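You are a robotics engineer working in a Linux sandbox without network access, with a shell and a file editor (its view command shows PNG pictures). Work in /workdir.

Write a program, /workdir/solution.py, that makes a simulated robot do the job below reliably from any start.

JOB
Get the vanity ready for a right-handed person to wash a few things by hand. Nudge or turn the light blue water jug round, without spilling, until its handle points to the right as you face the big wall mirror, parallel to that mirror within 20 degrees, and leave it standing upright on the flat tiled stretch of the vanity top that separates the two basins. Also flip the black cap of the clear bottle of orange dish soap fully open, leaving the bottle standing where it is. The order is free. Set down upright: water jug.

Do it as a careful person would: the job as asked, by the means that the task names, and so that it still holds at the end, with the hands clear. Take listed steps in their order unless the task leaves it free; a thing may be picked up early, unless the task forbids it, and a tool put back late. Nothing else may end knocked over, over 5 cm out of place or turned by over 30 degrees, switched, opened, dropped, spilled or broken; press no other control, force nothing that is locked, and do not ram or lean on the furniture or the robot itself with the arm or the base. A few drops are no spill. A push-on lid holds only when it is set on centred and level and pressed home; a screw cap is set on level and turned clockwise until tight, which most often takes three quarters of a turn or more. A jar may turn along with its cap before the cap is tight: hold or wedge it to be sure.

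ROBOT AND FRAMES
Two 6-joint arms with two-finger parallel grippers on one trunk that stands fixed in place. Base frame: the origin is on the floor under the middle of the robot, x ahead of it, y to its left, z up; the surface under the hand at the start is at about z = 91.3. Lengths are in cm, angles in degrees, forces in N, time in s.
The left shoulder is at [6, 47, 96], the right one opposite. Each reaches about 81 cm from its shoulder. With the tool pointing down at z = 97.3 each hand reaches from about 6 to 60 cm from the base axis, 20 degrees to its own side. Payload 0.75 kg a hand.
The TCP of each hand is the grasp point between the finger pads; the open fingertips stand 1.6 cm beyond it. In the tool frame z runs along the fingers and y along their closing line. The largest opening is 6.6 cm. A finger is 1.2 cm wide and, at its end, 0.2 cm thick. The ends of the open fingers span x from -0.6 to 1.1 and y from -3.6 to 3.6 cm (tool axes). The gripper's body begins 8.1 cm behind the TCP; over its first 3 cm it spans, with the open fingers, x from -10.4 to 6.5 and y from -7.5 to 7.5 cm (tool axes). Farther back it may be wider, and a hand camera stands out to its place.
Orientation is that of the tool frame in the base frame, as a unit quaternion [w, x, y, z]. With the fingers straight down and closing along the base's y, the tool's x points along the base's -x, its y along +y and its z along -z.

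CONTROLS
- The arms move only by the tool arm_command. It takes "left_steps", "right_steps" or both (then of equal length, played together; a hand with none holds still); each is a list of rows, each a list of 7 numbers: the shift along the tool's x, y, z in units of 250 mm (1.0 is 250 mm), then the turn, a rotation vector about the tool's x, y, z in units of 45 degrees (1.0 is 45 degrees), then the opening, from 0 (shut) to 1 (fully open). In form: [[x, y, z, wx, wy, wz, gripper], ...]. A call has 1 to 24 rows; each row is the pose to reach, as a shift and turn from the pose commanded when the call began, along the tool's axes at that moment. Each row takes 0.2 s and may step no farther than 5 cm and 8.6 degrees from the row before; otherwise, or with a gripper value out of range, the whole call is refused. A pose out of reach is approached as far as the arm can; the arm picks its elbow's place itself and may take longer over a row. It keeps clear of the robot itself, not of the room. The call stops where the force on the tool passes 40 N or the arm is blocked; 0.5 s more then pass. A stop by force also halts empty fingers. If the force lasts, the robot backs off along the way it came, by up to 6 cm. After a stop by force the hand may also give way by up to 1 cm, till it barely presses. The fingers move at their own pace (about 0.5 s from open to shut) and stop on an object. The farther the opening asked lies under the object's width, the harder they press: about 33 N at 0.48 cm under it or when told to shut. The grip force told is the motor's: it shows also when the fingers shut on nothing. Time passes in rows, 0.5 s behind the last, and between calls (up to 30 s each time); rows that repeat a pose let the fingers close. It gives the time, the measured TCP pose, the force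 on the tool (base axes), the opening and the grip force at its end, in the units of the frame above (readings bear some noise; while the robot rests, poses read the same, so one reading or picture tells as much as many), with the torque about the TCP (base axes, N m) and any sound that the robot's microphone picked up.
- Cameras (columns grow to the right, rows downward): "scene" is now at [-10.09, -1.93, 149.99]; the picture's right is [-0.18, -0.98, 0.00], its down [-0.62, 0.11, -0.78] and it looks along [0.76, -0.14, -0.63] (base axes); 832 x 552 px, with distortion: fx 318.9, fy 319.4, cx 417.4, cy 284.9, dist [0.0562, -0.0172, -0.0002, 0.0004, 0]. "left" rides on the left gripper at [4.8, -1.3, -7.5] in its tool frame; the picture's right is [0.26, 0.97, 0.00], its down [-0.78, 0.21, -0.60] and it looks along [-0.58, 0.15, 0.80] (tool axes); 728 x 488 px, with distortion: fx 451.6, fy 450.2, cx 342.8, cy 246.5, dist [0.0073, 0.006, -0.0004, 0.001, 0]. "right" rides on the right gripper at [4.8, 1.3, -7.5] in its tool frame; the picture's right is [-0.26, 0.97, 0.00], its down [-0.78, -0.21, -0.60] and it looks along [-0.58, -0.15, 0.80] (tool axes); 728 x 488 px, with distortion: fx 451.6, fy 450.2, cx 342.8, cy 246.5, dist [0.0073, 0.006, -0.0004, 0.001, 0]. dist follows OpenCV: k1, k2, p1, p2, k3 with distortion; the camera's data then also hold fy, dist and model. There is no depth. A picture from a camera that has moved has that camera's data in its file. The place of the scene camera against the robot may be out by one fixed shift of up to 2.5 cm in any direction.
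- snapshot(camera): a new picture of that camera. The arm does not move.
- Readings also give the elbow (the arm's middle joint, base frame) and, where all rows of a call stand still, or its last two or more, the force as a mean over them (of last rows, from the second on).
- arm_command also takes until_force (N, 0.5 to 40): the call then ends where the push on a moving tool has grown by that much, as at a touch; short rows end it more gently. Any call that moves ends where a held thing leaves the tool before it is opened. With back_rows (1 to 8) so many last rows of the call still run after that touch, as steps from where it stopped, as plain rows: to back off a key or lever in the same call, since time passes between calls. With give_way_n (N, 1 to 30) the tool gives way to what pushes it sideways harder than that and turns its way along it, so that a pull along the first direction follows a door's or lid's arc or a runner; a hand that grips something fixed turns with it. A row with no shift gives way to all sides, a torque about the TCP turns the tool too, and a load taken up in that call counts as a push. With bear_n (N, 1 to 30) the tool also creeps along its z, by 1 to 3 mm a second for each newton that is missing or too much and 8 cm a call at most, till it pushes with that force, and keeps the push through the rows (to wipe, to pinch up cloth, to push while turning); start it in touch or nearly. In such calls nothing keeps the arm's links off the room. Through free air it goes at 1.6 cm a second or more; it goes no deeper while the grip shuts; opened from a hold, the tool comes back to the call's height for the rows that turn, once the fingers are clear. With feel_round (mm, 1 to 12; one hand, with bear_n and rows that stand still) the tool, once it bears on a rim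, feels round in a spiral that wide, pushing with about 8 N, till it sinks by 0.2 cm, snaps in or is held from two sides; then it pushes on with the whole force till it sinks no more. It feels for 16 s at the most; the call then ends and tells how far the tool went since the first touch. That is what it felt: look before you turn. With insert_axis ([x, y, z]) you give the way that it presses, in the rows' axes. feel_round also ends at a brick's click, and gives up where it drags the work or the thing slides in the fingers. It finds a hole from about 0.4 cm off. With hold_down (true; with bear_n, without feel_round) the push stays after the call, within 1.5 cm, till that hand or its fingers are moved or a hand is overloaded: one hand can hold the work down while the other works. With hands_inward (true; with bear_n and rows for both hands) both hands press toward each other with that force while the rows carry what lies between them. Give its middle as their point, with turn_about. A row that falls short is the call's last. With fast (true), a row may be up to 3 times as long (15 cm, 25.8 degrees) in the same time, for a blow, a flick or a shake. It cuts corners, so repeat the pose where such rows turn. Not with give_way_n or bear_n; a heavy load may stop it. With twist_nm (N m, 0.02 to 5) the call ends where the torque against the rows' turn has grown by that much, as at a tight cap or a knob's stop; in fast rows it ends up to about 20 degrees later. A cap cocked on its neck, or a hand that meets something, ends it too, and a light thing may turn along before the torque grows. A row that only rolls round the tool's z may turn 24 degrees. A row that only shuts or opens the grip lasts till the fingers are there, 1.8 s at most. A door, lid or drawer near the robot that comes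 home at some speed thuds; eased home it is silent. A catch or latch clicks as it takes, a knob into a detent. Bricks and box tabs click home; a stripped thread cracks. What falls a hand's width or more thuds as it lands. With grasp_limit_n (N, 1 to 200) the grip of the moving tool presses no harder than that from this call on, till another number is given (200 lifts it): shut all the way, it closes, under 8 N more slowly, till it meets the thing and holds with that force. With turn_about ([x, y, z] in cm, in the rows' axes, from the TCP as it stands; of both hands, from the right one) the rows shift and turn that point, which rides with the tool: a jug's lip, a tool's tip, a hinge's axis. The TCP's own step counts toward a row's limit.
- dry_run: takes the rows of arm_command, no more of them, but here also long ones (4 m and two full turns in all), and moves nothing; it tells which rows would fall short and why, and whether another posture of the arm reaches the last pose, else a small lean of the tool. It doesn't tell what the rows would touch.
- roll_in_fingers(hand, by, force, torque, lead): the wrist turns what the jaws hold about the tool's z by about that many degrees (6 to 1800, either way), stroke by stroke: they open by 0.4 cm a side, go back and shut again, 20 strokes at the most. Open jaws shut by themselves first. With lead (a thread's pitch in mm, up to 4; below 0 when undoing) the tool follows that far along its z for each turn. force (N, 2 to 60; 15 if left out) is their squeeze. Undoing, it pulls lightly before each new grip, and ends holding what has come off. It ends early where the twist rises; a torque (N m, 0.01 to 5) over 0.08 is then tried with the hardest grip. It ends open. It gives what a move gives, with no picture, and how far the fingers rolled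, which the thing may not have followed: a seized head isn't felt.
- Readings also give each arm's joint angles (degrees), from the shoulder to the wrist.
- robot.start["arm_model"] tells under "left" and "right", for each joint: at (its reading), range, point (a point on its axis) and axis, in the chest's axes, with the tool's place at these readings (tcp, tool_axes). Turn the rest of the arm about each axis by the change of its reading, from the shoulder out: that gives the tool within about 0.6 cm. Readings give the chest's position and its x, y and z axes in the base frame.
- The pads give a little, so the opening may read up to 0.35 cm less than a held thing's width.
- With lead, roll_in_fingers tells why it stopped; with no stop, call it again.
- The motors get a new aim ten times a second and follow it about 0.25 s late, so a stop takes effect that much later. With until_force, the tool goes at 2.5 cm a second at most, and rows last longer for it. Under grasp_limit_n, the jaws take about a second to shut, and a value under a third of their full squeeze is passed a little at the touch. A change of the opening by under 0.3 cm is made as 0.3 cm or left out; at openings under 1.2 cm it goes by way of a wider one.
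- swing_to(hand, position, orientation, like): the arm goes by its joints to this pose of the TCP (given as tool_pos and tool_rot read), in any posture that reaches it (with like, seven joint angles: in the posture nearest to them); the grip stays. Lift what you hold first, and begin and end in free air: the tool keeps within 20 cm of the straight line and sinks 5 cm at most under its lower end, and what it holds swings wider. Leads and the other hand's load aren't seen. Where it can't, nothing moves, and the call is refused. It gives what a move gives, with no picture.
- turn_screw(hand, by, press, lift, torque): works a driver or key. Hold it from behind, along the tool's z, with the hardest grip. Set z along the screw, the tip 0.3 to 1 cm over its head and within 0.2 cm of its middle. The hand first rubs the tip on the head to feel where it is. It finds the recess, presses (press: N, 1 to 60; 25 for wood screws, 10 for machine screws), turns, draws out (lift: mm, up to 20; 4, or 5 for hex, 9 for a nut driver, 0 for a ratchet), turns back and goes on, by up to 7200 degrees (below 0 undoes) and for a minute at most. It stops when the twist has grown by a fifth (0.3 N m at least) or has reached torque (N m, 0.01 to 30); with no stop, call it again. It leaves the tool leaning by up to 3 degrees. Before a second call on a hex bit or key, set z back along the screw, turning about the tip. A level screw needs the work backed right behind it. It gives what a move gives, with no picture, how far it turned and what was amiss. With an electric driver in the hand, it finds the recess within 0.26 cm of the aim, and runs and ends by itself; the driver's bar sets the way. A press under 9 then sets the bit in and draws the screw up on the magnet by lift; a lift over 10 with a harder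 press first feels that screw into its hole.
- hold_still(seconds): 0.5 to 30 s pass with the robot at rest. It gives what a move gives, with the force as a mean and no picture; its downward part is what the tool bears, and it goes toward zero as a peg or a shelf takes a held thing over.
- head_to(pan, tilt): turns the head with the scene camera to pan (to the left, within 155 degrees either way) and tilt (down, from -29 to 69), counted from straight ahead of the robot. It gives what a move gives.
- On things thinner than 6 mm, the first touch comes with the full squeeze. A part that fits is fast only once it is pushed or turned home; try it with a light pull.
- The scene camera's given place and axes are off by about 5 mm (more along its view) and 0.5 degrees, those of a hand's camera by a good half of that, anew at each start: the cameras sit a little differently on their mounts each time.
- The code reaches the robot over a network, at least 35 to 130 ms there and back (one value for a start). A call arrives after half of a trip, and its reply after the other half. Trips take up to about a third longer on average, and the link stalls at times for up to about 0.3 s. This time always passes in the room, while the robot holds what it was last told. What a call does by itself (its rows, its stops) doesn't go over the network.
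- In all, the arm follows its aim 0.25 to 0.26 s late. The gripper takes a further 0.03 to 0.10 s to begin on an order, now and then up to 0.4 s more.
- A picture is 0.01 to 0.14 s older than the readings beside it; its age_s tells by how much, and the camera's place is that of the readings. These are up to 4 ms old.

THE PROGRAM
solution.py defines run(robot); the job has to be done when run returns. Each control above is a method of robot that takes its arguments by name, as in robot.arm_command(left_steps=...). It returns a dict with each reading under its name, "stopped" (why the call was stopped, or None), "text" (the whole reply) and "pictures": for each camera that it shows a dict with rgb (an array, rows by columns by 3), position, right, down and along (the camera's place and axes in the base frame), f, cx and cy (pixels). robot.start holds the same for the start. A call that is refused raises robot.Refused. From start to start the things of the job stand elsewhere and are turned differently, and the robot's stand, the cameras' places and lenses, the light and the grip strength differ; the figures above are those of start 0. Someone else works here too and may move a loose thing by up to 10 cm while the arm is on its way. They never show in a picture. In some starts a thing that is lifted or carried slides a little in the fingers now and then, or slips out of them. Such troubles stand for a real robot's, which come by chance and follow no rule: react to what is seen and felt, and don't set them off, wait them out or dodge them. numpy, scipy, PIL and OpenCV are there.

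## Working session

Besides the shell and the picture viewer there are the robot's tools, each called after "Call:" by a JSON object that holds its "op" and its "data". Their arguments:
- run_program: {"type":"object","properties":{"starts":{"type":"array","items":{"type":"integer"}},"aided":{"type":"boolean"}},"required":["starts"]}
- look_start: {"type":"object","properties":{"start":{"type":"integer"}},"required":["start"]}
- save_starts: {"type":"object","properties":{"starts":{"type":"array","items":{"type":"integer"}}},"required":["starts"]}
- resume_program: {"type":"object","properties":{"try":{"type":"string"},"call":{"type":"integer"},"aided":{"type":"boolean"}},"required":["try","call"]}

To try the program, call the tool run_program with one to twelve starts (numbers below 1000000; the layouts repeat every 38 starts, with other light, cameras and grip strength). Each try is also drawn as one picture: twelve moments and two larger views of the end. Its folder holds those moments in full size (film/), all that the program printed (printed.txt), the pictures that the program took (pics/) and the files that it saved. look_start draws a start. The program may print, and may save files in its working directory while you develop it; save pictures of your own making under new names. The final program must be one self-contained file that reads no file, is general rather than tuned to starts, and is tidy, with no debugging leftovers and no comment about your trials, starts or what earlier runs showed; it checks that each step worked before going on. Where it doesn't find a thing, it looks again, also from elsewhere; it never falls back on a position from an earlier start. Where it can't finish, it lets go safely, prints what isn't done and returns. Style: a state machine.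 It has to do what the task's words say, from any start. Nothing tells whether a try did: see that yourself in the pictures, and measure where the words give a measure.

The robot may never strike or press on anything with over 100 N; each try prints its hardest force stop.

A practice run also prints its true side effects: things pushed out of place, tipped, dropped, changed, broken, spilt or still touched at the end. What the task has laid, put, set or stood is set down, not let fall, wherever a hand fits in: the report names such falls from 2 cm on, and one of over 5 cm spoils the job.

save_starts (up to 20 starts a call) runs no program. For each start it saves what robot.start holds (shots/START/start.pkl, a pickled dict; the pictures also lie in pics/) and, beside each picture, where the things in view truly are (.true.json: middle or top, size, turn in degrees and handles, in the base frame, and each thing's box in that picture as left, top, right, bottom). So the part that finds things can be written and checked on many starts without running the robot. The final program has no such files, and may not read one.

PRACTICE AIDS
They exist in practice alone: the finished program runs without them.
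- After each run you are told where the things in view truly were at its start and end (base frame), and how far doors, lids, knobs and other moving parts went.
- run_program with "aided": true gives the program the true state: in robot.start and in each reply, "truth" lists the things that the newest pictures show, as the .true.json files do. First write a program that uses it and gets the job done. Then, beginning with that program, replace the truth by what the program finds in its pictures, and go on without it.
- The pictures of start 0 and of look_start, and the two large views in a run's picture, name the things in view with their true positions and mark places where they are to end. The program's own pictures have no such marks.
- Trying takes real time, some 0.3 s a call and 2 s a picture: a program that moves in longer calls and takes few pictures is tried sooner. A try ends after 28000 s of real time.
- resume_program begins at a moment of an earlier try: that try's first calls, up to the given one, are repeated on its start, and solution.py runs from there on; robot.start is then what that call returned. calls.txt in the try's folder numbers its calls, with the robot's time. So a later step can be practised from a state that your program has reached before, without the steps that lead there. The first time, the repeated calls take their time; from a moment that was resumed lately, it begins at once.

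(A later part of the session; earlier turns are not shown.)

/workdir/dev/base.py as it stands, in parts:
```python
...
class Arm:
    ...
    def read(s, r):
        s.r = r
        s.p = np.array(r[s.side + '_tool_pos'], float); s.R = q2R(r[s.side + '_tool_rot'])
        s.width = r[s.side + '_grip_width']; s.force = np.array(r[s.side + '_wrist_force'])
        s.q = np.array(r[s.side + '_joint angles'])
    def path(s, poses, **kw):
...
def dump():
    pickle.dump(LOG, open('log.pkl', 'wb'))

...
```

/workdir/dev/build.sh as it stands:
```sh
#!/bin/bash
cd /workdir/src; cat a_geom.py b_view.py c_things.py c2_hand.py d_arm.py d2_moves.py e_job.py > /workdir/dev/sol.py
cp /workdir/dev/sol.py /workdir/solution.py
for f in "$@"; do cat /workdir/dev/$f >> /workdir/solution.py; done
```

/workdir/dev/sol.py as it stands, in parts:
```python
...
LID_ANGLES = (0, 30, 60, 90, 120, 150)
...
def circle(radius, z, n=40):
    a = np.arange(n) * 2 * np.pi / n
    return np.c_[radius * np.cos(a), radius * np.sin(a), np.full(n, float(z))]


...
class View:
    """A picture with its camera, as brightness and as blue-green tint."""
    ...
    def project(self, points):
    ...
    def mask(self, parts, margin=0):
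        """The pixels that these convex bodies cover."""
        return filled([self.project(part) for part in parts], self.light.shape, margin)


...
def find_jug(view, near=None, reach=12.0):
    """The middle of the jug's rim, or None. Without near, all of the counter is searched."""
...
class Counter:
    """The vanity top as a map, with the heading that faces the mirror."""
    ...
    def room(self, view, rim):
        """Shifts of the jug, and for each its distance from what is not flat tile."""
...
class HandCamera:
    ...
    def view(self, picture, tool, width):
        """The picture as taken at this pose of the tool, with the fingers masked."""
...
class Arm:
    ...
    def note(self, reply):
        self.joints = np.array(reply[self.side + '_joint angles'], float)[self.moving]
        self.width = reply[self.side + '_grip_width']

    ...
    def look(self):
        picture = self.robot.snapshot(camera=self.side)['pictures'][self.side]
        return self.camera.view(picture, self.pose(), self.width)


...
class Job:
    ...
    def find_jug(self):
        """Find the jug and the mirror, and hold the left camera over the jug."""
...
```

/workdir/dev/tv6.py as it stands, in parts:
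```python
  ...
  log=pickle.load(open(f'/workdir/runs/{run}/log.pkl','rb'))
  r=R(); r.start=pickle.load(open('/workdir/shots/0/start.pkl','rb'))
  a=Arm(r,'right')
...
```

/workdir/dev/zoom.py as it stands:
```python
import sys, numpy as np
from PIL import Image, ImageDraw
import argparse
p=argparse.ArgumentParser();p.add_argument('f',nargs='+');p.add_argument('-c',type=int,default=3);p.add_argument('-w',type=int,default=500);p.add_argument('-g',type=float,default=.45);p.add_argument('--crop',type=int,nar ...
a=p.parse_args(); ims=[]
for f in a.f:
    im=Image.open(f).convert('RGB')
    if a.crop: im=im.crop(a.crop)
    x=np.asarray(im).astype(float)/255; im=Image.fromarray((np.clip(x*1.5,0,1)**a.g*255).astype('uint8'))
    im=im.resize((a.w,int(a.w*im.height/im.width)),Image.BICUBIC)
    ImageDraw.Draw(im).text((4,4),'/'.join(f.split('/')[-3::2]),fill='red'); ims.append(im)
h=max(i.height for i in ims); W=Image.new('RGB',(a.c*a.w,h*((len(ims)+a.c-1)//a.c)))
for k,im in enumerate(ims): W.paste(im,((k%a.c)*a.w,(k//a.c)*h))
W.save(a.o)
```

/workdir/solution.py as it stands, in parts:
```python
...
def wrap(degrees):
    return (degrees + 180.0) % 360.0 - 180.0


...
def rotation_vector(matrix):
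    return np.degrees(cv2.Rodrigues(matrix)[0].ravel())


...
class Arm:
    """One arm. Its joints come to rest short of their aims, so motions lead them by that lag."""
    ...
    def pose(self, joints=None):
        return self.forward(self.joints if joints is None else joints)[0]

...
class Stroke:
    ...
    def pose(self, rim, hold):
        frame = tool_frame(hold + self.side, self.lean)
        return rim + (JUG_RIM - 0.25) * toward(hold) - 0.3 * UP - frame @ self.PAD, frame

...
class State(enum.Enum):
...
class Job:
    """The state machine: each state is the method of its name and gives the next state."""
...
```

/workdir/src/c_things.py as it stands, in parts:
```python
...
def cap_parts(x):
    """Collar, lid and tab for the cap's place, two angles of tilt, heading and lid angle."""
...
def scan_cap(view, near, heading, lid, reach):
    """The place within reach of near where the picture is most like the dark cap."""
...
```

```bash
cd /workdir/dev; cat > w.py <<'E'


# ---- development wrapper
import pickle as _pk
np.set_printoptions(precision=2, suppress=True, linewidth=200)
_L = []; _T = {}; _F = []; _S = {'t': 0, 'f': 0}
def _truth():
    j, b, l = (_T.get(k) for k in ('water jug', 'dish soap bottle', 'dish soap bottle lid'))
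    return ' '.join([f"J{j['centre']} y{j['yaw']} t{j['tilt']}" if j else '', f"B{b['centre']} y{b['yaw']} t{b['tilt']}" if b else '', f"L{l.get('now')}" if l else ''])
class _Robot:
    def __init__(s, r): s.r = r; s.start = r.start; s.Refused = r.Refused
    def __getattr__(s, n):
        def call(**k):
            rep = getattr(s.r, n)(**k)
            for t in rep.get('truth') or []: _T[t['name']] = t
            _S['t'] = rep.get('time_s', _S['t'])
            if n == 'arm_command':
                side = list(k)[0][:-6]; _S['f'] = max(_S['f'], np.linalg.norm(rep[side + '_wrist_force']))
                if 'sound' in rep['text'].lower() or 'heard' in rep['text'].lower(): print('   SOUND', [l for l in rep['text'].splitlines() if 'sound' in l.lower() or 'heard' in l.lower()])
            _L.append((_S.get('state'), n, {a: b for a, b in rep.items() if a != 'text'}))
            return rep
        return call
_fo = fit_outline
def fit_outline(*a):
    r = _fo(*a); _F.append(r); return r
_be = bearing
def bearing(*a):
    r = _be(*a); print('   bearing %.0f plain %.2f' % r); return r
def _wrapf(name):
    f = globals()[name]
    def g(*a, **k):
        _F.clear(); r = f(*a, **k)
        if _F: print('  ', name, _F[-1][0], 'share %.2f' % _F[-1][1], '|', _truth())
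        else: print('  ', name, r)
        _L.append((_S.get('state'), name, (a[0].position, a[0].axes, list(_F), a[1:])))
        return r
    globals()[name] = g
for _n in ('find_jug', 'find_cap', 'find_bottle'): _wrapf(_n)
def _wraps(name):
    f = getattr(Job, name)
    def g(self):
        _S['state'] = name; _S['f'] = 0
        if name != 'choose': print('%s t=%.0f call %d' % (name, _S['t'], sum(1 for l in _L if not l[1].startswith('find_'))))
        if name == 'grip_jug': k = self.stroke; print('   stroke', f'turn {k.turn:.0f} slide {k.slide[:2]} lean {k.lean} hold {wrap(k.hold-self.handle):.0f} side {k.side}')
        try: return f(self)
        finally:
            if _S['f'] > 25: print('   force %.0f' % _S['f'])
    setattr(Job, name, g)
for _s in State:
    if _s is not State.END: _wraps(_s.name.lower())
_grip = Arm.grip
def _g(self, o):
    w = _grip(self, o)
    if o < 6: print('   grip', o, '->', w, 'at', self.pose()[0])
    return w
Arm.grip = _g
_place = Arm.place
def _p(self, corner, target, frame, tol):
    n = len(_L); _place(self, corner, target, frame, tol); p, f = self.pose()
    print('   place', len(_L) - n, 'moves, miss', p + f @ corner - target, 'askew %.1f' % np.linalg.norm(rotation_vector(f.T @ frame)))
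Arm.place = _p
def run(robot):
    try: Job(_Robot(robot)).run()
    finally:
        print('end t=%.0f' % _S['t']); _pk.dump(_L, open('log.pkl', 'wb'))
E
bash build.sh w.py; python3 -c "import ast;ast.parse(open('/workdir/solution.py').read())"; df -h /workdir | tail -1
```

```text
/dev/vda        252G  1.9G   80G   3% /
```

Call:
{"op": "run_program", "data": {"starts": [0], "aided": true}}

```text
start 0: the program ran to its end; ended at 187 s after 83 calls; force stops 0; side effects: none; picture: runs/016_start0/film.png
truly, at the start (base frame, cm): water jug middle [43.4, 22.8, 98.3], turned 104.0 degrees; dish soap bottle lid middle [57.7, -26.2, 110.7], turned to -0.0 degrees (shut 0.0, open 150.0); grey cleaning cloth middle [32.9, 38.7, 92.6], its own corners [[22.5, 30.3, 86.7], [47.0, 33.9, 93.3], [46.7, 41.8, 89.5], [21.3, 46.4, 87.4]], 36% lying open; dish soap bottle middle [57.8, -26.2, 100.8], turned -62.0 degrees; window side drain stopper middle [48.5, 56.5, 80.1], slid to 0.0 (shut 0.0, open 0.8); doorway side drain stopper middle [48.5, -58.0, 80.1], slid to 0.0 (shut 0.0, open 0.8); measuring tub lid middle [32.4, -88.8, 111.8], turned -60.0 degrees; doorway side hot tap middle [68.8, -47.1, 95.9], turned to 0.0 degrees (shut 0.0, open 80.0); window side cold tap middle [68.8, 47.4, 95.9], turned to 0.0 degrees (shut 0.0, open 80.0); measuring tub middle [32.4, -88.8, 101.3], turned -60.0 degrees
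truly, at the end (base frame, cm): water jug middle [52.2, 18.5, 98.3], turned -96.0 degrees; dish soap bottle lid middle [60.0, -25.3, 110.8], turned to 150.0 degrees (shut 0.0, open 150.0); grey cleaning cloth middle [32.9, 38.7, 92.6], its own corners [[22.5, 30.3, 86.7], [47.0, 33.9, 93.3], [46.7, 41.8, 89.5], [21.3, 46.4, 87.4]], 36% lying open; dish soap bottle middle [57.8, -26.4, 100.8], turned -64.0 degrees; doorway side drain stopper middle [48.5, -58.0, 80.1], slid to 0.0 (shut 0.0, open 0.8); window side drain stopper middle [48.5, 56.5, 80.1], slid to 0.0 (shut 0.0, open 0.8); measuring tub lid middle [32.4, -88.8, 111.8], turned -60.0 degrees; doorway side hot tap middle [68.8, -47.1, 95.9], turned to 0.0 degrees (shut 0.0, open 80.0); window side cold tap middle [68.8, 47.4, 95.9], turned to 0.0 degrees (shut 0.0, open 80.0); measuring tub middle [32.4, -88.8, 101.3], turned -60.0 degrees
truly, parts that move: dish soap bottle lid turns from 0 (shut) to 150 (open) degrees: -0 at the start, -0 to 150 on the way, 150 at the end; window side drain stopper slides from 0 (shut) to 8 (open) mm: 0 at the start, 0 to 0 on the way, 0 at the end; doorway side drain stopper slides from 0 (shut) to 8 (open) mm: 0 at the start, 0 to 0 on the way, 0 at the end; doorway side hot tap turns from 0 (shut) to 80 (open) degrees: 0 at the start, 0 to 0 on the way, 0 at the end; window side cold tap turns from 0 (shut) to 80 (open) degrees: 0 at the start, 0 to 0 on the way, 0 at the end; window side drain lift rod slides from 0 (shut) to 24 (open) mm: -0 at the start, -0 to -0 on the way, -0 at the end; doorway side cold tap turns from 0 (shut) to 80 (open) degrees: 0 at the start, 0 to 0 on the way, 0 at the end
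 the jug
find_bottle t=93 call 37
   find_bottle [ 56.5 -24.5 110.3]
   find_cap [ 58.04 -26.36 110.85   3.21  -1.96  23.93   0.  ] share 0.77 | J[52.2, 18.5, 98.3] y-96.0 t0 B[57.8, -26.2, 100.8] y-62.0 t0 L-0.0
   find_cap [ 57.71 -26.21 110.68   3.6    0.39  25.11   1.2 ] share 0.96 | J[52.2, 18.5, 98.3] y-96.0 t0 B[57.8, -26.2, 100.8] y-62.0 t0 L-0.0
   bearing 30 plain 0.47
   force 31
grip_lid t=102 call 42
   find_cap [ 57.79 -26.65 111.22   0.79  -0.4   29.28  -1.98] share 0.61 | J[52.2, 18.5, 98.3] y-96.0 t0 B[57.8, -26.2, 100.8] y-62.0 t0 L-0.0
   place 1 moves, miss [-0.04 -0.04  0.03] askew 0.6
   find_cap [ 57.74 -26.69 110.94   3.63   0.71  29.5    0.  ] share 0.60 | J[52.2, 18.5, 98.3] y-96.0 t0 B[57.8, -26.2, 100.8] y-62.0 t0 L-0.0
   place 4 moves, miss [-0.01  0.09 -0.05] askew 1.1
   grip 2.35 -> 2.3 at [ 57.73 -26.6  112.25]
   grip 0 -> 1.82 at [ 57.91 -26.69 111.77]
lever_lid t=121 call 53
inspect_cap t=129 call 56
   find_cap [ 57.8  -26.1  111.13   2.31  -1.51  29.52   0.  ] share 0.66 | J[52.2, 18.5, 98.3] y-96.0 t0 B[57.8, -26.3, 100.8] y-64.0 t0 L29.5
The lid stands at 0 degrees
grip_lid t=130 call 58
   find_cap [ 58.49 -26.29 110.55  -1.92  -3.42  30.63  -3.25] share 0.48 | J[52.2, 18.5, 98.3] y-96.0 t0 B[57.8, -26.3, 100.8] y-64.0 t0 L29.5
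   place 2 moves, miss [0.05 0.04 0.06] askew 0.7
   find_cap [ 57.85 -26.68 111.19   3.01   0.91  29.23   0.  ] share 0.46 | J[52.2, 18.5, 98.3] y-96.0 t0 B[57.8, -26.3, 100.8] y-64.0 t0 L29.5
   place 2 moves, miss [-0.11  0.03 -0.1 ] askew 0.8
   grip 2.35 -> 2.3 at [ 57.79 -26.76 112.62]
   grip 0 -> 1.79 at [ 58.04 -26.95 111.81]
lever_lid t=150 call 68
inspect_cap t=157 call 71
   find_cap [ 57.72 -26.39 111.06   7.85  -8.55  30.25  63.85] share 0.74 | J[52.2, 18.5, 98.3] y-96.0 t0 B[57.8, -26.4, 100.8] y-64.0 t0 L63.5
The lid stands at 64 degrees
push_lid t=159 call 73
   place 1 moves, miss [-0.06  0.17 -0.02] askew 0.2
   grip 0 -> 0.0 at [ 53.92 -28.44 112.62]
   place 0 moves, miss [-0.06  0.12 -0.02] askew 0.4
check_lid t=175 call 78
   find_cap [ 57.98 -26.64 110.75   2.25  -1.94  25.81 152.22] share 0.62 | J[52.2, 18.5, 98.3] y-96.0 t0 B[57.8, -26.4, 100.8] y-64.0 t0 L150.0
The lid stands at 152 degrees
   force 28
review t=186 call 81
   find_jug [ 51.11  21.54 106.35   0.4    0.58] share 0.87 | J[52.2, 18.5, 98.3] y-96.0 t0 B[57.8, -26.4, 100.8] y-64.0 t0 L150.0
   bearing -92 plain 0.49
   find_bottle [ 56.5 -25.  110.3]
Done: turning the jug
Done: opening the cap
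end t=186
```

```bash
cd /workdir; head -50 runs/016_start0/printed.txt; ls runs/016_start0/pics
```

```text
find_jug t=0 call 0
   find_jug [ 42.93  21.49 105.99   0.31   0.35] share 0.64 | J[43.4, 22.8, 98.3] y104.0 t0 B[57.8, -26.2, 100.8] y-62.0 t0 L-0.0
inspect_jug t=7 call 2
   find_jug [ 44.3   21.24 105.35  -0.32  -0.37] share 0.91 | J[43.4, 22.8, 98.3] y104.0 t0 B[57.8, -26.2, 100.8] y-62.0 t0 L-0.0
   bearing 108 plain 0.70
   find_jug [ 42.82  21.41 106.09   0.29   0.32] share 0.71 | J[43.4, 22.8, 98.3] y104.0 t0 B[57.8, -26.2, 100.8] y-62.0 t0 L-0.0
The handle is 162 degrees off, with 10 cm of room round the jug
grip_jug t=7 call 4
   stroke turn 162 slide [0.18 0.09] lean 0 hold -90 side -90
   find_jug [ 44.71  20.27 104.91   0.73  -1.91] share 0.62 | J[43.4, 22.8, 98.3] y104.0 t0 B[57.8, -26.2, 100.8] y-62.0 t0 L-0.0
   grip 0 -> 0.25 at [ 49.54  21.42 103.7 ]
   force 30
turn_jug t=20 call 9
   force 26
inspect_jug t=44 call 15
   find_jug [ 45.43  19.47 106.57  -1.05  -0.9 ] share 0.88 | J[44.0, 17.2, 98.3] y-96.0 t0 B[57.8, -26.2, 100.8] y-62.0 t0 L-0.0
   bearing -92 plain 0.04
INSPECT_JUG: the handle does not show
find_jug t=54 call 20
   find_jug [ 43.13  20.28 106.14  -0.04   0.37] share 0.75 | J[44.0, 17.2, 98.3] y-96.0 t0 B[57.8, -26.2, 100.8] y-62.0 t0 L-0.0
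inspect_jug t=60 call 22
   find_jug [ 44.65  20.15 105.33  -0.08  -0.24] share 0.91 | J[44.0, 17.2, 98.3] y-96.0 t0 B[57.8, -26.2, 100.8] y-62.0 t0 L-0.0
   bearing -94 plain 0.32
   find_jug [ 43.22  20.29 106.07   0.03   0.35] share 0.78 | J[44.0, 17.2, 98.3] y-96.0 t0 B[57.8, -26.2, 100.8] y-62.0 t0 L-0.0
The handle is 4 degrees off, with 6 cm of room round the jug
grip_jug t=60 call 24
   stroke turn 4 slide [9.28 2.21] lean 0 hold -90 side 90
   find_jug [ 44.56  19.89 105.94   2.62  -3.56] share 0.78 | J[44.0, 17.2, 98.3] y-96.0 t0 B[57.8, -26.2, 100.8] y-62.0 t0 L-0.0
   grip 0 -> 0.31 at [ 39.39  20.09 104.66]
turn_jug t=73 call 29
   force 32
inspect_jug t=86 call 33
   find_jug [ 53.49  20.67 106.53  -0.25  -0.18] share 0.88 | J[52.2, 18.5, 98.3] y-96.0 t0 B[57.8, -26.2, 100.8] y-62.0 t0 L-0.0
   bearing -92 plain 0.21
   find_jug [ 51.19  21.57 106.31   0.29   0.52] share 0.82 | J[52.2, 18.5, 98.3] y-96.0 t0 B[57.8, -26.2, 100.8] y-62.0 t0 L-0.0
The handle is 2 degrees off, with 5 cm of room round the jug
find_bottle t=93 call 37
   find_bottle [ 56.5 -24.5 110.3]
   find_cap [ 58.04 -26.36 110.85   3.21  -1.96  23.93   0.  ] share 0.77 | J[52.2, 18.5, 98.3] y-96.0 t0 B[57.8, -26.2, 100.8] y-62.0 t0 L-0.0
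   find_cap [ 57.71 -26.21 110.68   3.6    0.39  25.11   1.2 ] share 0.96 | J[52.2, 18.5, 98.3] y-96.0 t0 B[57.8, -26.2, 100.8] y-62.0 t0 L-0.0
   bearing 30 plain 0.47
   force 31
grip_lid t=102 call 42
   find_cap [ 57.79 -26.65 111.22   0.79  -0.4   29.28  -1.98] share 0.61 | J[52.2, 18.5, 98.3] y-96.0 t0 B[57.8, -26.2, 100.8] y-62.0 t0 L-0.0
   place 1 moves, miss [-0.04 -0.04  0.03] askew 0.6
   find_cap [ 57.74 -26.69 110.94   3.63   0.71  29.5    0.  ] share 0.60 | J[52.2, 18.5, 98.3] y-96.0 t0 B[57.8, -26.2, 100.8] y-62.0 t0 L-0.0
   place 4 moves, miss [-0.01  0.09 -0.05] askew 1.1
   grip 2.35 -> 2.3 at [ 57.73 -26.6  112.25]
   grip 0 -> 1.82 at [ 57.91 -26.69 111.77]
lever_lid t=121 call 53
000_left.json
000_left.png
000_right.json
000_right.png
000_scene.json
000_scene.png
001_scene.json
001_scene.png
004_left.json
004_left.png
005_scene.json
005_scene.png
009_left.json
009_left.png
022_left.json
022_left.png
029_scene.json
029_scene.png
032_left.json
032_left.png
033_scene.json
033_scene.png
037_left.json
037_left.png
047_left.json
047_left.png
048_scene.json
048_scene.png
052_scene.json
052_scene.png
055_right.json
055_right.png
057_right.json
057_right.png
060_right.json
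060_right.png
062_right.json
062_right.png
077_right.json
077_right.png
080_right.json
080_right.png
083_right.json
083_right.png
095_right.json
095_right.png
104_right.json
104_right.png
107_scene.json
107_scene.png
108_scene.json
108_scene.png
```

View /workdir/runs/016_start0/film.png

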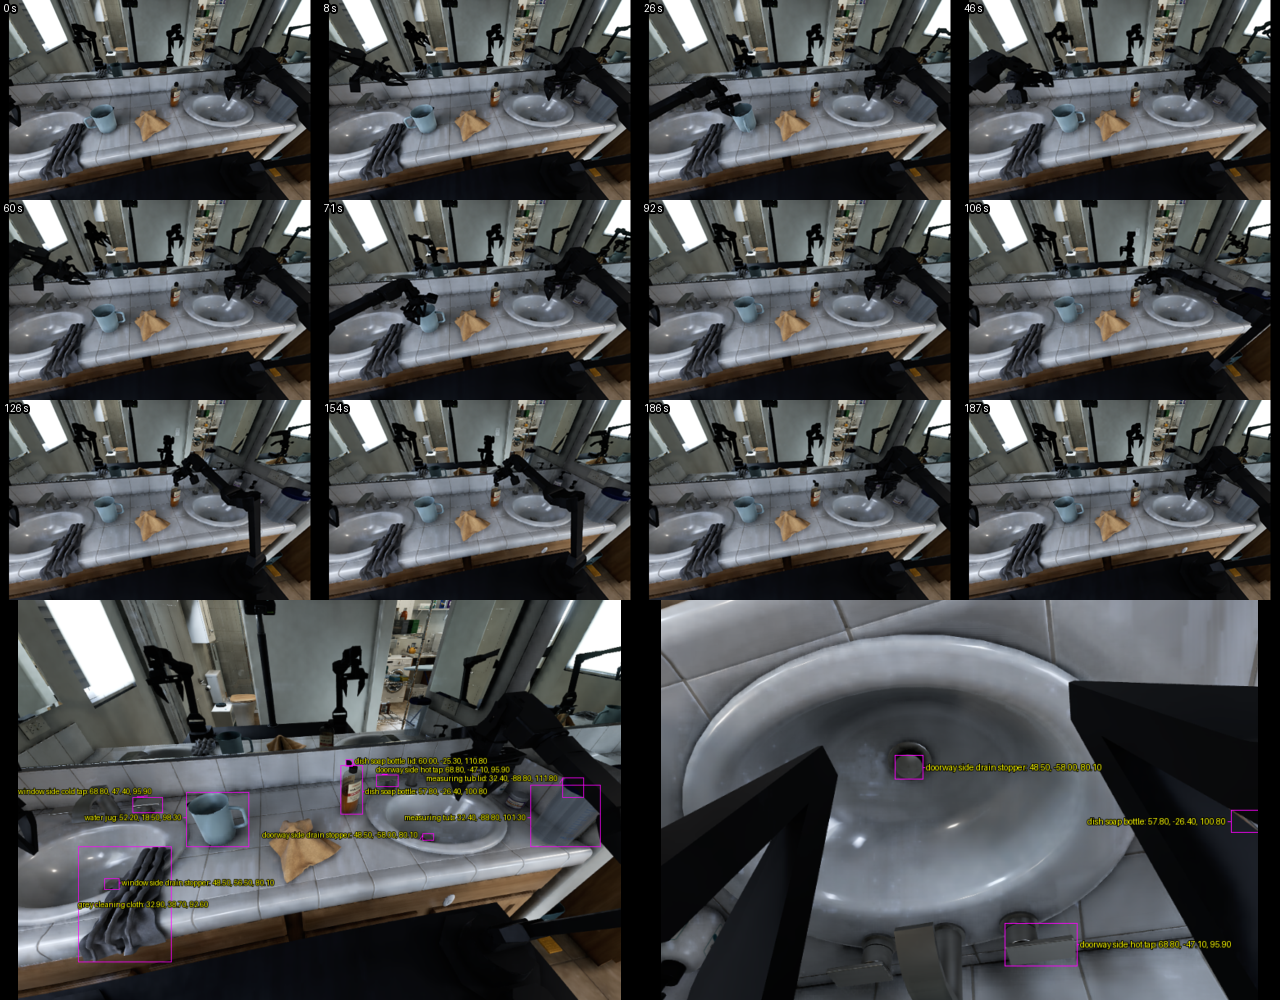

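```bash
cd /workdir; P=runs/016_start0/pics; python3 dev/zoom.py -g 0.7 -w 520 -c 4 $P/004_left.png $P/009_left.png $P/022_left.png $P/032_left.png $P/055_right.png $P/057_right.png $P/060_right.png $P/062_right.png $P/077_right.png $P/080_right.png $P/095_right.png $P/104_right.png
```

```text
(no output)
```

View /workdir/view/a.png

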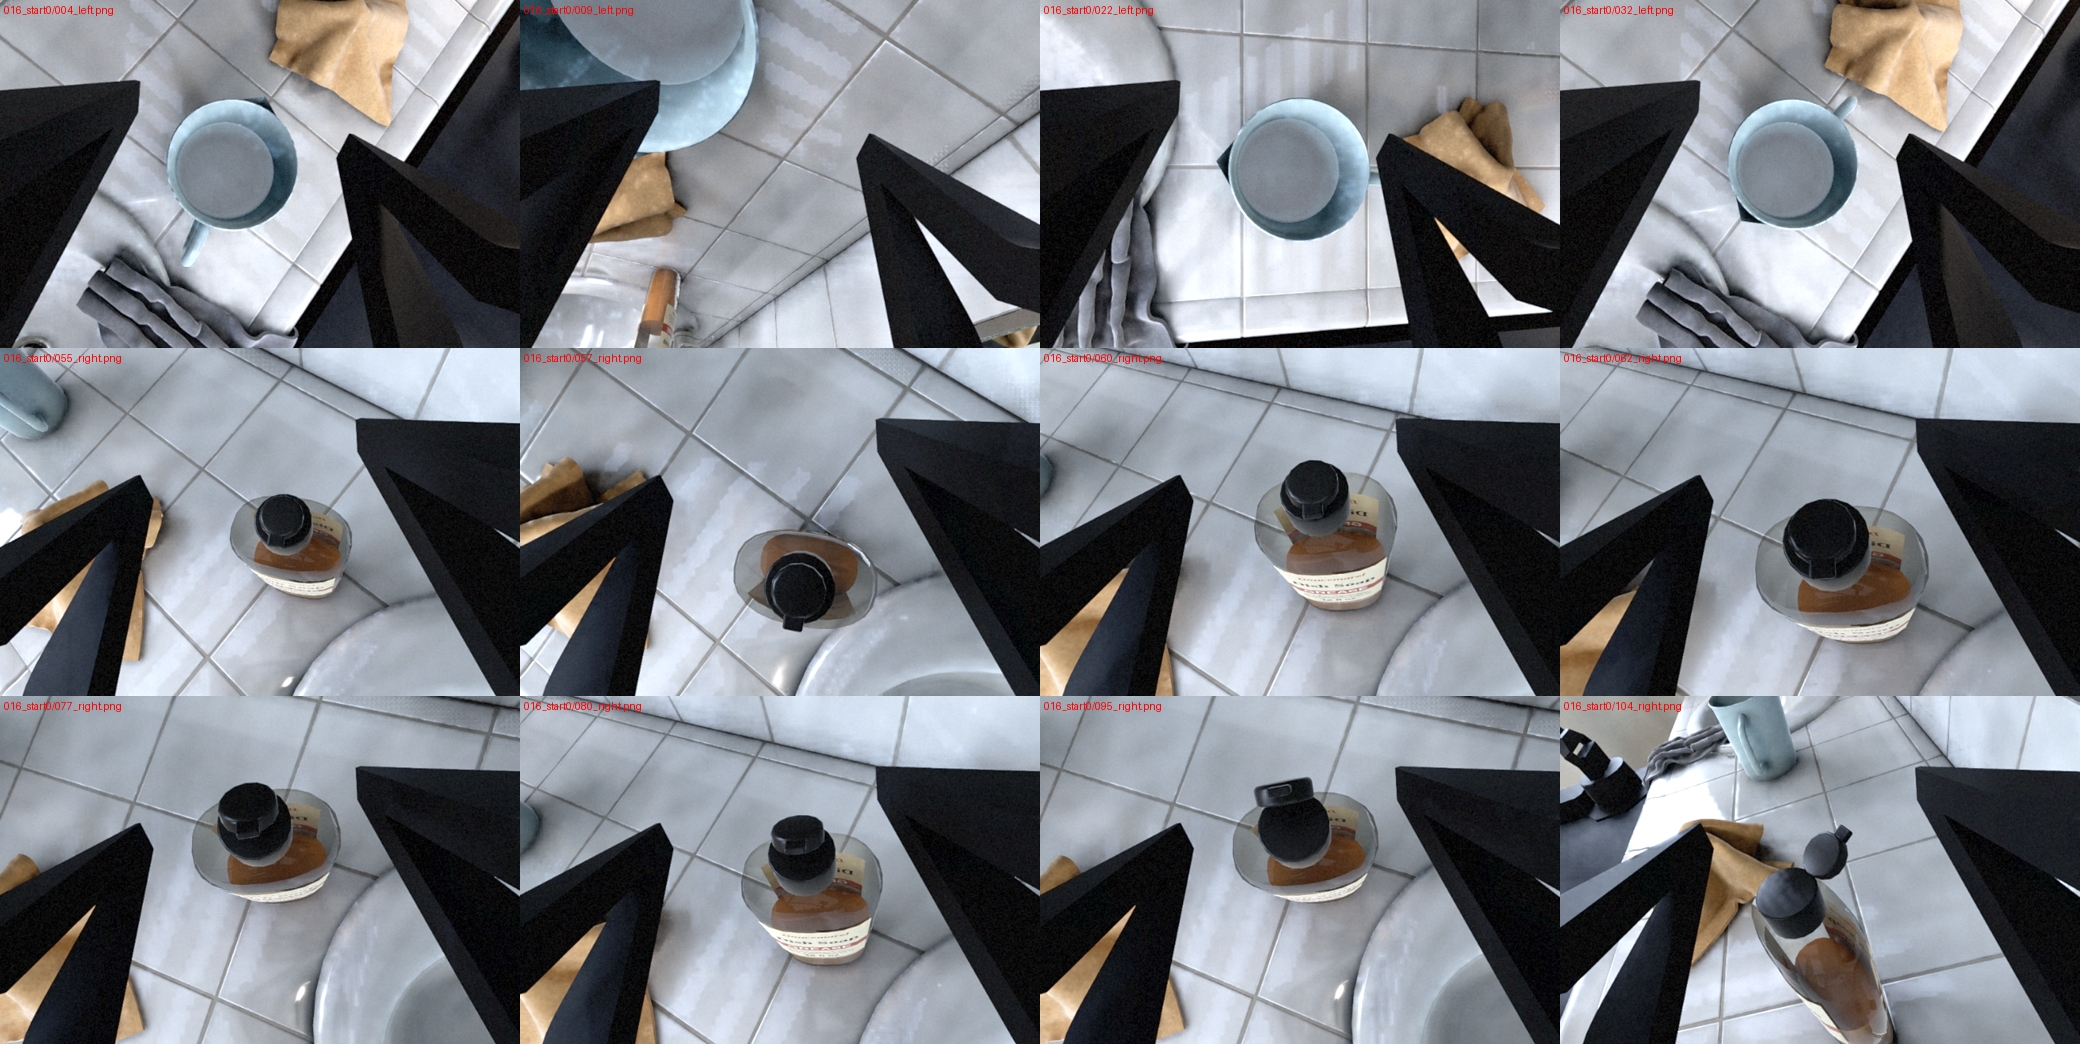

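```bash
cd /workdir/dev; cat > rp.py <<'E'
import pickle,glob,sys,time,os
import sol
from sol import *
from PIL import Image
np.set_printoptions(precision=2,suppress=True,linewidth=200)
class R: pass
def cases(name,runs):
    """(run, state, picture, view, args, truth)"""
    for run in runs:
        f=glob.glob(f'/workdir/runs/{run:03d}_*/log.pkl')
        if not f: continue
        L=pickle.load(open(f[0],'rb')); T={}; W={'left':6.6,'right':6.6}
        for st,n,rep in L:
            if n==name:
                v=View(pic); v.position,v.axes=rep[0],rep[1]
                if cam!='scene':
                    k='shots' ; s0=pickle.load(open('/workdir/shots/0/start.pkl','rb')) if not hasattr(cases,'s0') else cases.s0; cases.s0=s0
                    if not hasattr(cases,'A'): r=R(); r.start=s0; cases.A={k:Arm(r,k) for k in('left','right')}
                    c=cases.A[cam].camera; c.certainty=0 if W[cam]>6.4 else 1
                    fr=v.axes@c.axes.T; v2=c.view(pic,(v.position-fr@c.position,fr),W[cam]); v.usable=v2.usable
                yield os.path.basename(os.path.dirname(f[0])),st,cam,pic,v,rep[3],dict(T)
            elif isinstance(rep,dict):
                for t in rep.get('truth') or []: T[t['name']]=t
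                for k in W: W[k]=rep.get(k+'_grip_width',W[k])
                if n=='snapshot': (cam,pic),=rep['pictures'].items()
def sheet(ims,cols,out='/workdir/view/a.png'):
    ims=list(ims); ims+=[ims[0]*0]*(-len(ims)%cols)
    Image.fromarray(np.vstack([np.hstack(ims[i:i+cols]) for i in range(0,len(ims),cols)])).save(out)
def label(im,t):
    im=np.ascontiguousarray(im); cv2.putText(im,t,(3,14),0,.45,(255,255,0),1,cv2.LINE_AA); return im
E
cat > tv7.py <<'E'
from rp import *
ims=[]
for run,st,cam,pic,v,args,T in cases('find_jug',eval(sys.argv[1])):
    if cam!='scene' or st!='inspect_jug': continue
    c=find_jug(v); C=Counter(v); sh,room=C.room(v,c); here=room.flat[np.linalg.norm(sh,axis=-1).argmin()]
    im=np.clip(np.exp(C.light)*1.3,0,255)[...,None].repeat(3,2); im[room==0]=im[room==0]*.5+[120,0,0]; im[room>10]=im[room>10]*.5+[0,100,0]
    im=np.ascontiguousarray(im.astype('uint8')); i,j=np.unravel_index(np.linalg.norm(sh,axis=-1).argmin(),room.shape); cv2.circle(im,(int(j),int(i)),9,(0,0,255))
    ims.append(label(cv2.resize(im[::-1,::-1],None,fx=2,fy=2),f'{run} {here:.1f}'))
sheet(ims,4)
E
python3 tv7.py [16]
```

```text
(no output)
```

View /workdir/view/a.png

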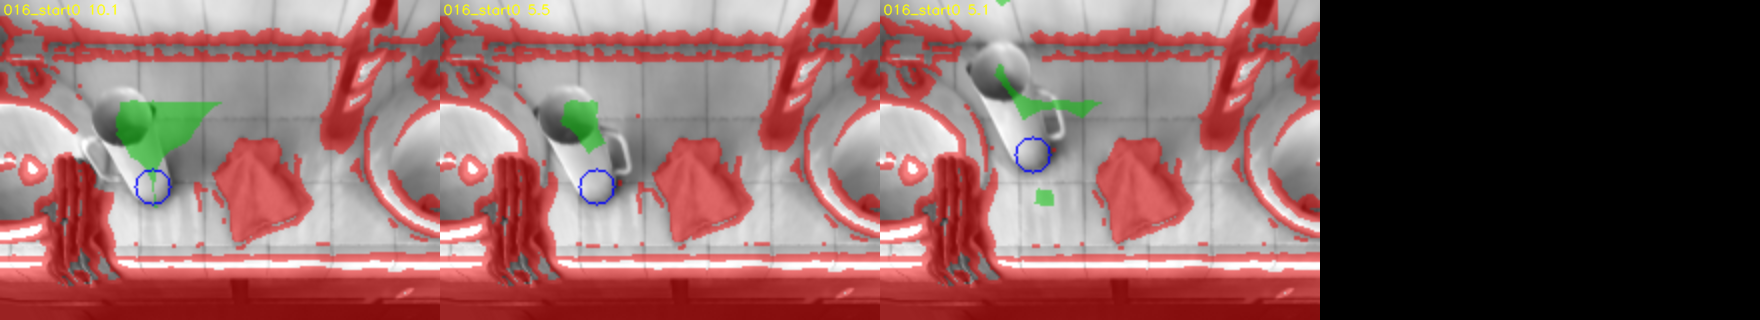

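```bash
cd /workdir/dev; cat > tv8.py <<'E'
from rp import *
def fit(view,x,reaches): return fit_outline(view, view.light, cap_parts, x, [2, 2, 2, 3, 3, 4, 15], reaches, 0.25, 1.2)
ims=[]
for run,st,cam,pic,v,args,T in cases('find_cap',eval(sys.argv[1])):
    near,heading,lids,reach=args
    print(run,st,T['dish soap bottle lid']['now'])
    out=[]
    for lid in LID_ANGLES:
        sc,pl=scan_cap(v,near,heading,lid,reach); x,sh=fit(v,[*pl,0,0,heading,lid],(12,6,3,2))
        m=v.mask(cap_parts(x)); 
        print('   ',lid,'scan %.2f'%sc,x,'%.2f'%sh,m.sum())
    im=(255*(pic['rgb']/255.)**.6).astype('uint8'); c=v.project(x[:3]).astype(int); ims.append(np.pad(im,((200,200),(200,200),(0,0)))[c[1]+70:c[1]+330,c[0]+70:c[0]+330])
sheet([cv2.resize(i,None,fx=1.5,fy=1.5) for i in ims],5)
E
python3 tv8.py [16]
```

```text
016_start0 find_bottle -0.0
    0 scan 0.91 [ 58.02 -26.37 110.89   3.25  -1.96  23.7    0.  ] 0.77 5208
    30 scan 0.75 [ 58.04 -26.37 110.91   2.9   -1.35  23.46  20.59] 0.58 5389
    60 scan 0.67 [ 58.04 -26.37 110.92   2.3   -0.69  24.02  60.  ] 0.38 6369
    90 scan 0.58 [ 58.03 -26.38 110.91   2.6   -1.4   23.67  90.  ] 0.35 7548
    120 scan 0.53 [ 58.03 -26.36 110.88   2.48  -2.05  23.66 120.  ] 0.35 8375
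    150 scan 0.54 [ 58.03 -26.37 110.88   2.58  -1.89  23.58 150.  ] 0.38 8277
016_start0 find_bottle -0.0
    0 scan 0.95 [ 57.71 -26.21 110.67   3.35   0.28  26.38   2.11] 0.93 8013
    30 scan 0.81 [ 57.75 -26.18 110.76   1.02   1.54  24.19  30.  ] 0.97 7696
    60 scan 0.82 [ 57.71 -26.21 110.63   1.69   0.57  25.13  50.35] 0.86 7704
    90 scan 0.66 [ 57.75 -26.17 110.75  -2.73   1.81  29.87  92.5 ] 0.67 9914
    120 scan 0.57 [ 57.75 -26.17 110.73  -4.57   2.52  30.42 107.71] 0.59 11266
    150 scan 0.54 [ 57.74 -26.18 110.7   -1.08   1.28  27.1  133.05] 0.52 12402
016_start0 grip_lid -0.0
    0 scan 1.00 [ 57.8  -26.64 111.22   0.8   -0.38  29.47  -2.23] 0.63 8099
    30 scan 0.76 [ 57.8  -26.64 111.2    1.5   -1.21  30.15  -0.36] 0.64 8063
    60 scan 0.70 [ 57.81 -26.63 111.19   1.    -0.57  30.26  60.  ] 0.41 10320
    90 scan 0.59 [ 57.83 -26.62 111.17   1.29  -1.46  27.59  87.74] 0.41 12090
    120 scan 0.57 [ 57.83 -26.61 111.16   1.66  -2.4   32.21 108.79] 0.40 12565
    150 scan 0.61 [ 57.83 -26.62 111.2    0.49  -0.06  30.32 164.43] 0.45 11710
016_start0 grip_lid -0.0
    0 scan 1.05 [ 57.7  -26.7  110.98   3.04  -0.59  29.23   0.  ] 0.64 12142
    30 scan 0.83 [ 57.72 -26.71 110.9   13.74  -8.71  29.55  30.  ] 0.68 11641
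    60 scan 0.75 [ 57.6  -26.77 111.11   3.94  -4.41  30.63  60.  ] 0.36 15112
    90 scan 0.64 [ 57.71 -26.7  110.97   3.33  -0.28  29.49  90.  ] 0.34 18641
    120 scan 0.62 [ 57.72 -26.7  110.97   3.53   0.05  26.48 124.4 ] 0.34 19482
    150 scan 0.66 [ 57.71 -26.71 110.97   3.92  -0.3   26.68 134.28] 0.35 19168
016_start0 inspect_cap 29.5
    0 scan 1.11 [ 57.8  -26.08 111.11   2.05  -1.01  29.42   0.  ] 0.64 8898
    30 scan 1.00 [ 57.67 -26.26 110.99   6.92  -7.96  30.79  33.01] 0.82 8856
    60 scan 0.78 [ 57.66 -26.29 111.03   9.25  -6.85  29.61  61.46] 0.54 10204
    90 scan 0.66 [ 57.79 -26.12 111.1    3.04  -1.84  29.08  90.  ] 0.33 13677
    120 scan 0.62 [ 57.81 -26.07 111.09   1.67  -0.82  28.67 120.  ] 0.37 15122
    150 scan 0.65 [ 57.8  -26.09 111.12   2.24  -1.07  29.28 150.  ] 0.34 14514
016_start0 grip_lid 29.5
    0 scan 1.04 [ 58.02 -26.56 111.29  -0.58  -3.11  28.98   0.  ] 0.42 7717
    30 scan 0.95 [ 57.79 -26.82 111.11   1.76  -2.57  29.11  27.7 ] 0.68 8426
    60 scan 0.74 [ 58.2  -26.44 110.94  -0.62  -4.01  30.51  60.58] 0.22 9219
    90 scan 0.61 [ 58.33 -26.3  110.79  -3.62  -5.46  29.92  96.21] 0.29 10968
    120 scan 0.59 [ 58.31 -26.32 110.79  -2.78  -5.55  27.7  122.38] 0.34 11186
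    150 scan 0.63 [ 58.37 -26.29 110.76  -3.6   -4.91  28.99 164.79] 0.34 10410
016_start0 grip_lid 29.5
    0 scan 1.17 [ 57.83 -26.71 111.23   4.     0.81  29.55   0.  ] 0.58 15047
    30 scan 1.05 [ 57.6  -26.92 111.14   3.26  -3.44  28.6   30.37] 0.69 16355
    60 scan 0.81 [ 57.82 -26.78 111.36   5.37   0.7   29.07  60.  ] 0.31 19356
    90 scan 0.69 [ 57.89 -26.64 111.18   2.99   3.5   31.43  90.  ] 0.31 23276
    120 scan 0.67 [ 57.91 -26.64 111.17   3.38   4.49  38.7  119.12] 0.33 23804
    150 scan 0.72 [ 57.9  -26.7  111.19   6.     4.66  30.51 138.25] 0.36 23159
016_start0 inspect_cap 63.5
    0 scan 0.88 [ 57.81 -26.32 112.15  -0.78   1.39  29.24   0.  ] 0.63 9994
    30 scan 0.94 [ 57.72 -26.39 111.05   8.09  -8.43  30.64  63.65] 0.73 9574
    60 scan 0.96 [ 57.71 -26.39 111.1    4.81  -4.46  29.61  59.67] 0.59 9962
    90 scan 0.62 [ 57.72 -26.4  111.03   9.18  -8.82  31.99  82.78] 0.64 10638
    120 scan 0.51 [ 57.72 -26.41 111.03  10.11  -7.48  23.58 125.02] 0.44 13710
    150 scan 0.53 [ 57.83 -26.31 112.06  -0.71   1.59  30.53 150.  ] 0.30 15766
016_start0 check_lid 150.0
    0 scan 0.69 [ 58.   -26.55 110.65   0.06  -0.55  26.64  -3.57] 0.73 7512
    30 scan 0.66 [ 58.   -26.53 110.63   0.36  -0.3   30.45  -1.03] 0.73 7572
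    60 scan 0.60 [ 57.58 -25.49 109.     1.39  -1.36  29.61  65.32] 0.42 6998
    90 scan 0.49 [ 58.03 -26.74 110.81   5.33   0.23  20.19 133.  ] 0.64 11105
    120 scan 0.53 [ 58.04 -26.79 110.87   6.09   0.21  19.51 127.22] 0.64 11148
    150 scan 0.82 [ 57.96 -26.63 110.72   2.15  -2.56  24.42 150.71] 0.65 10860
```

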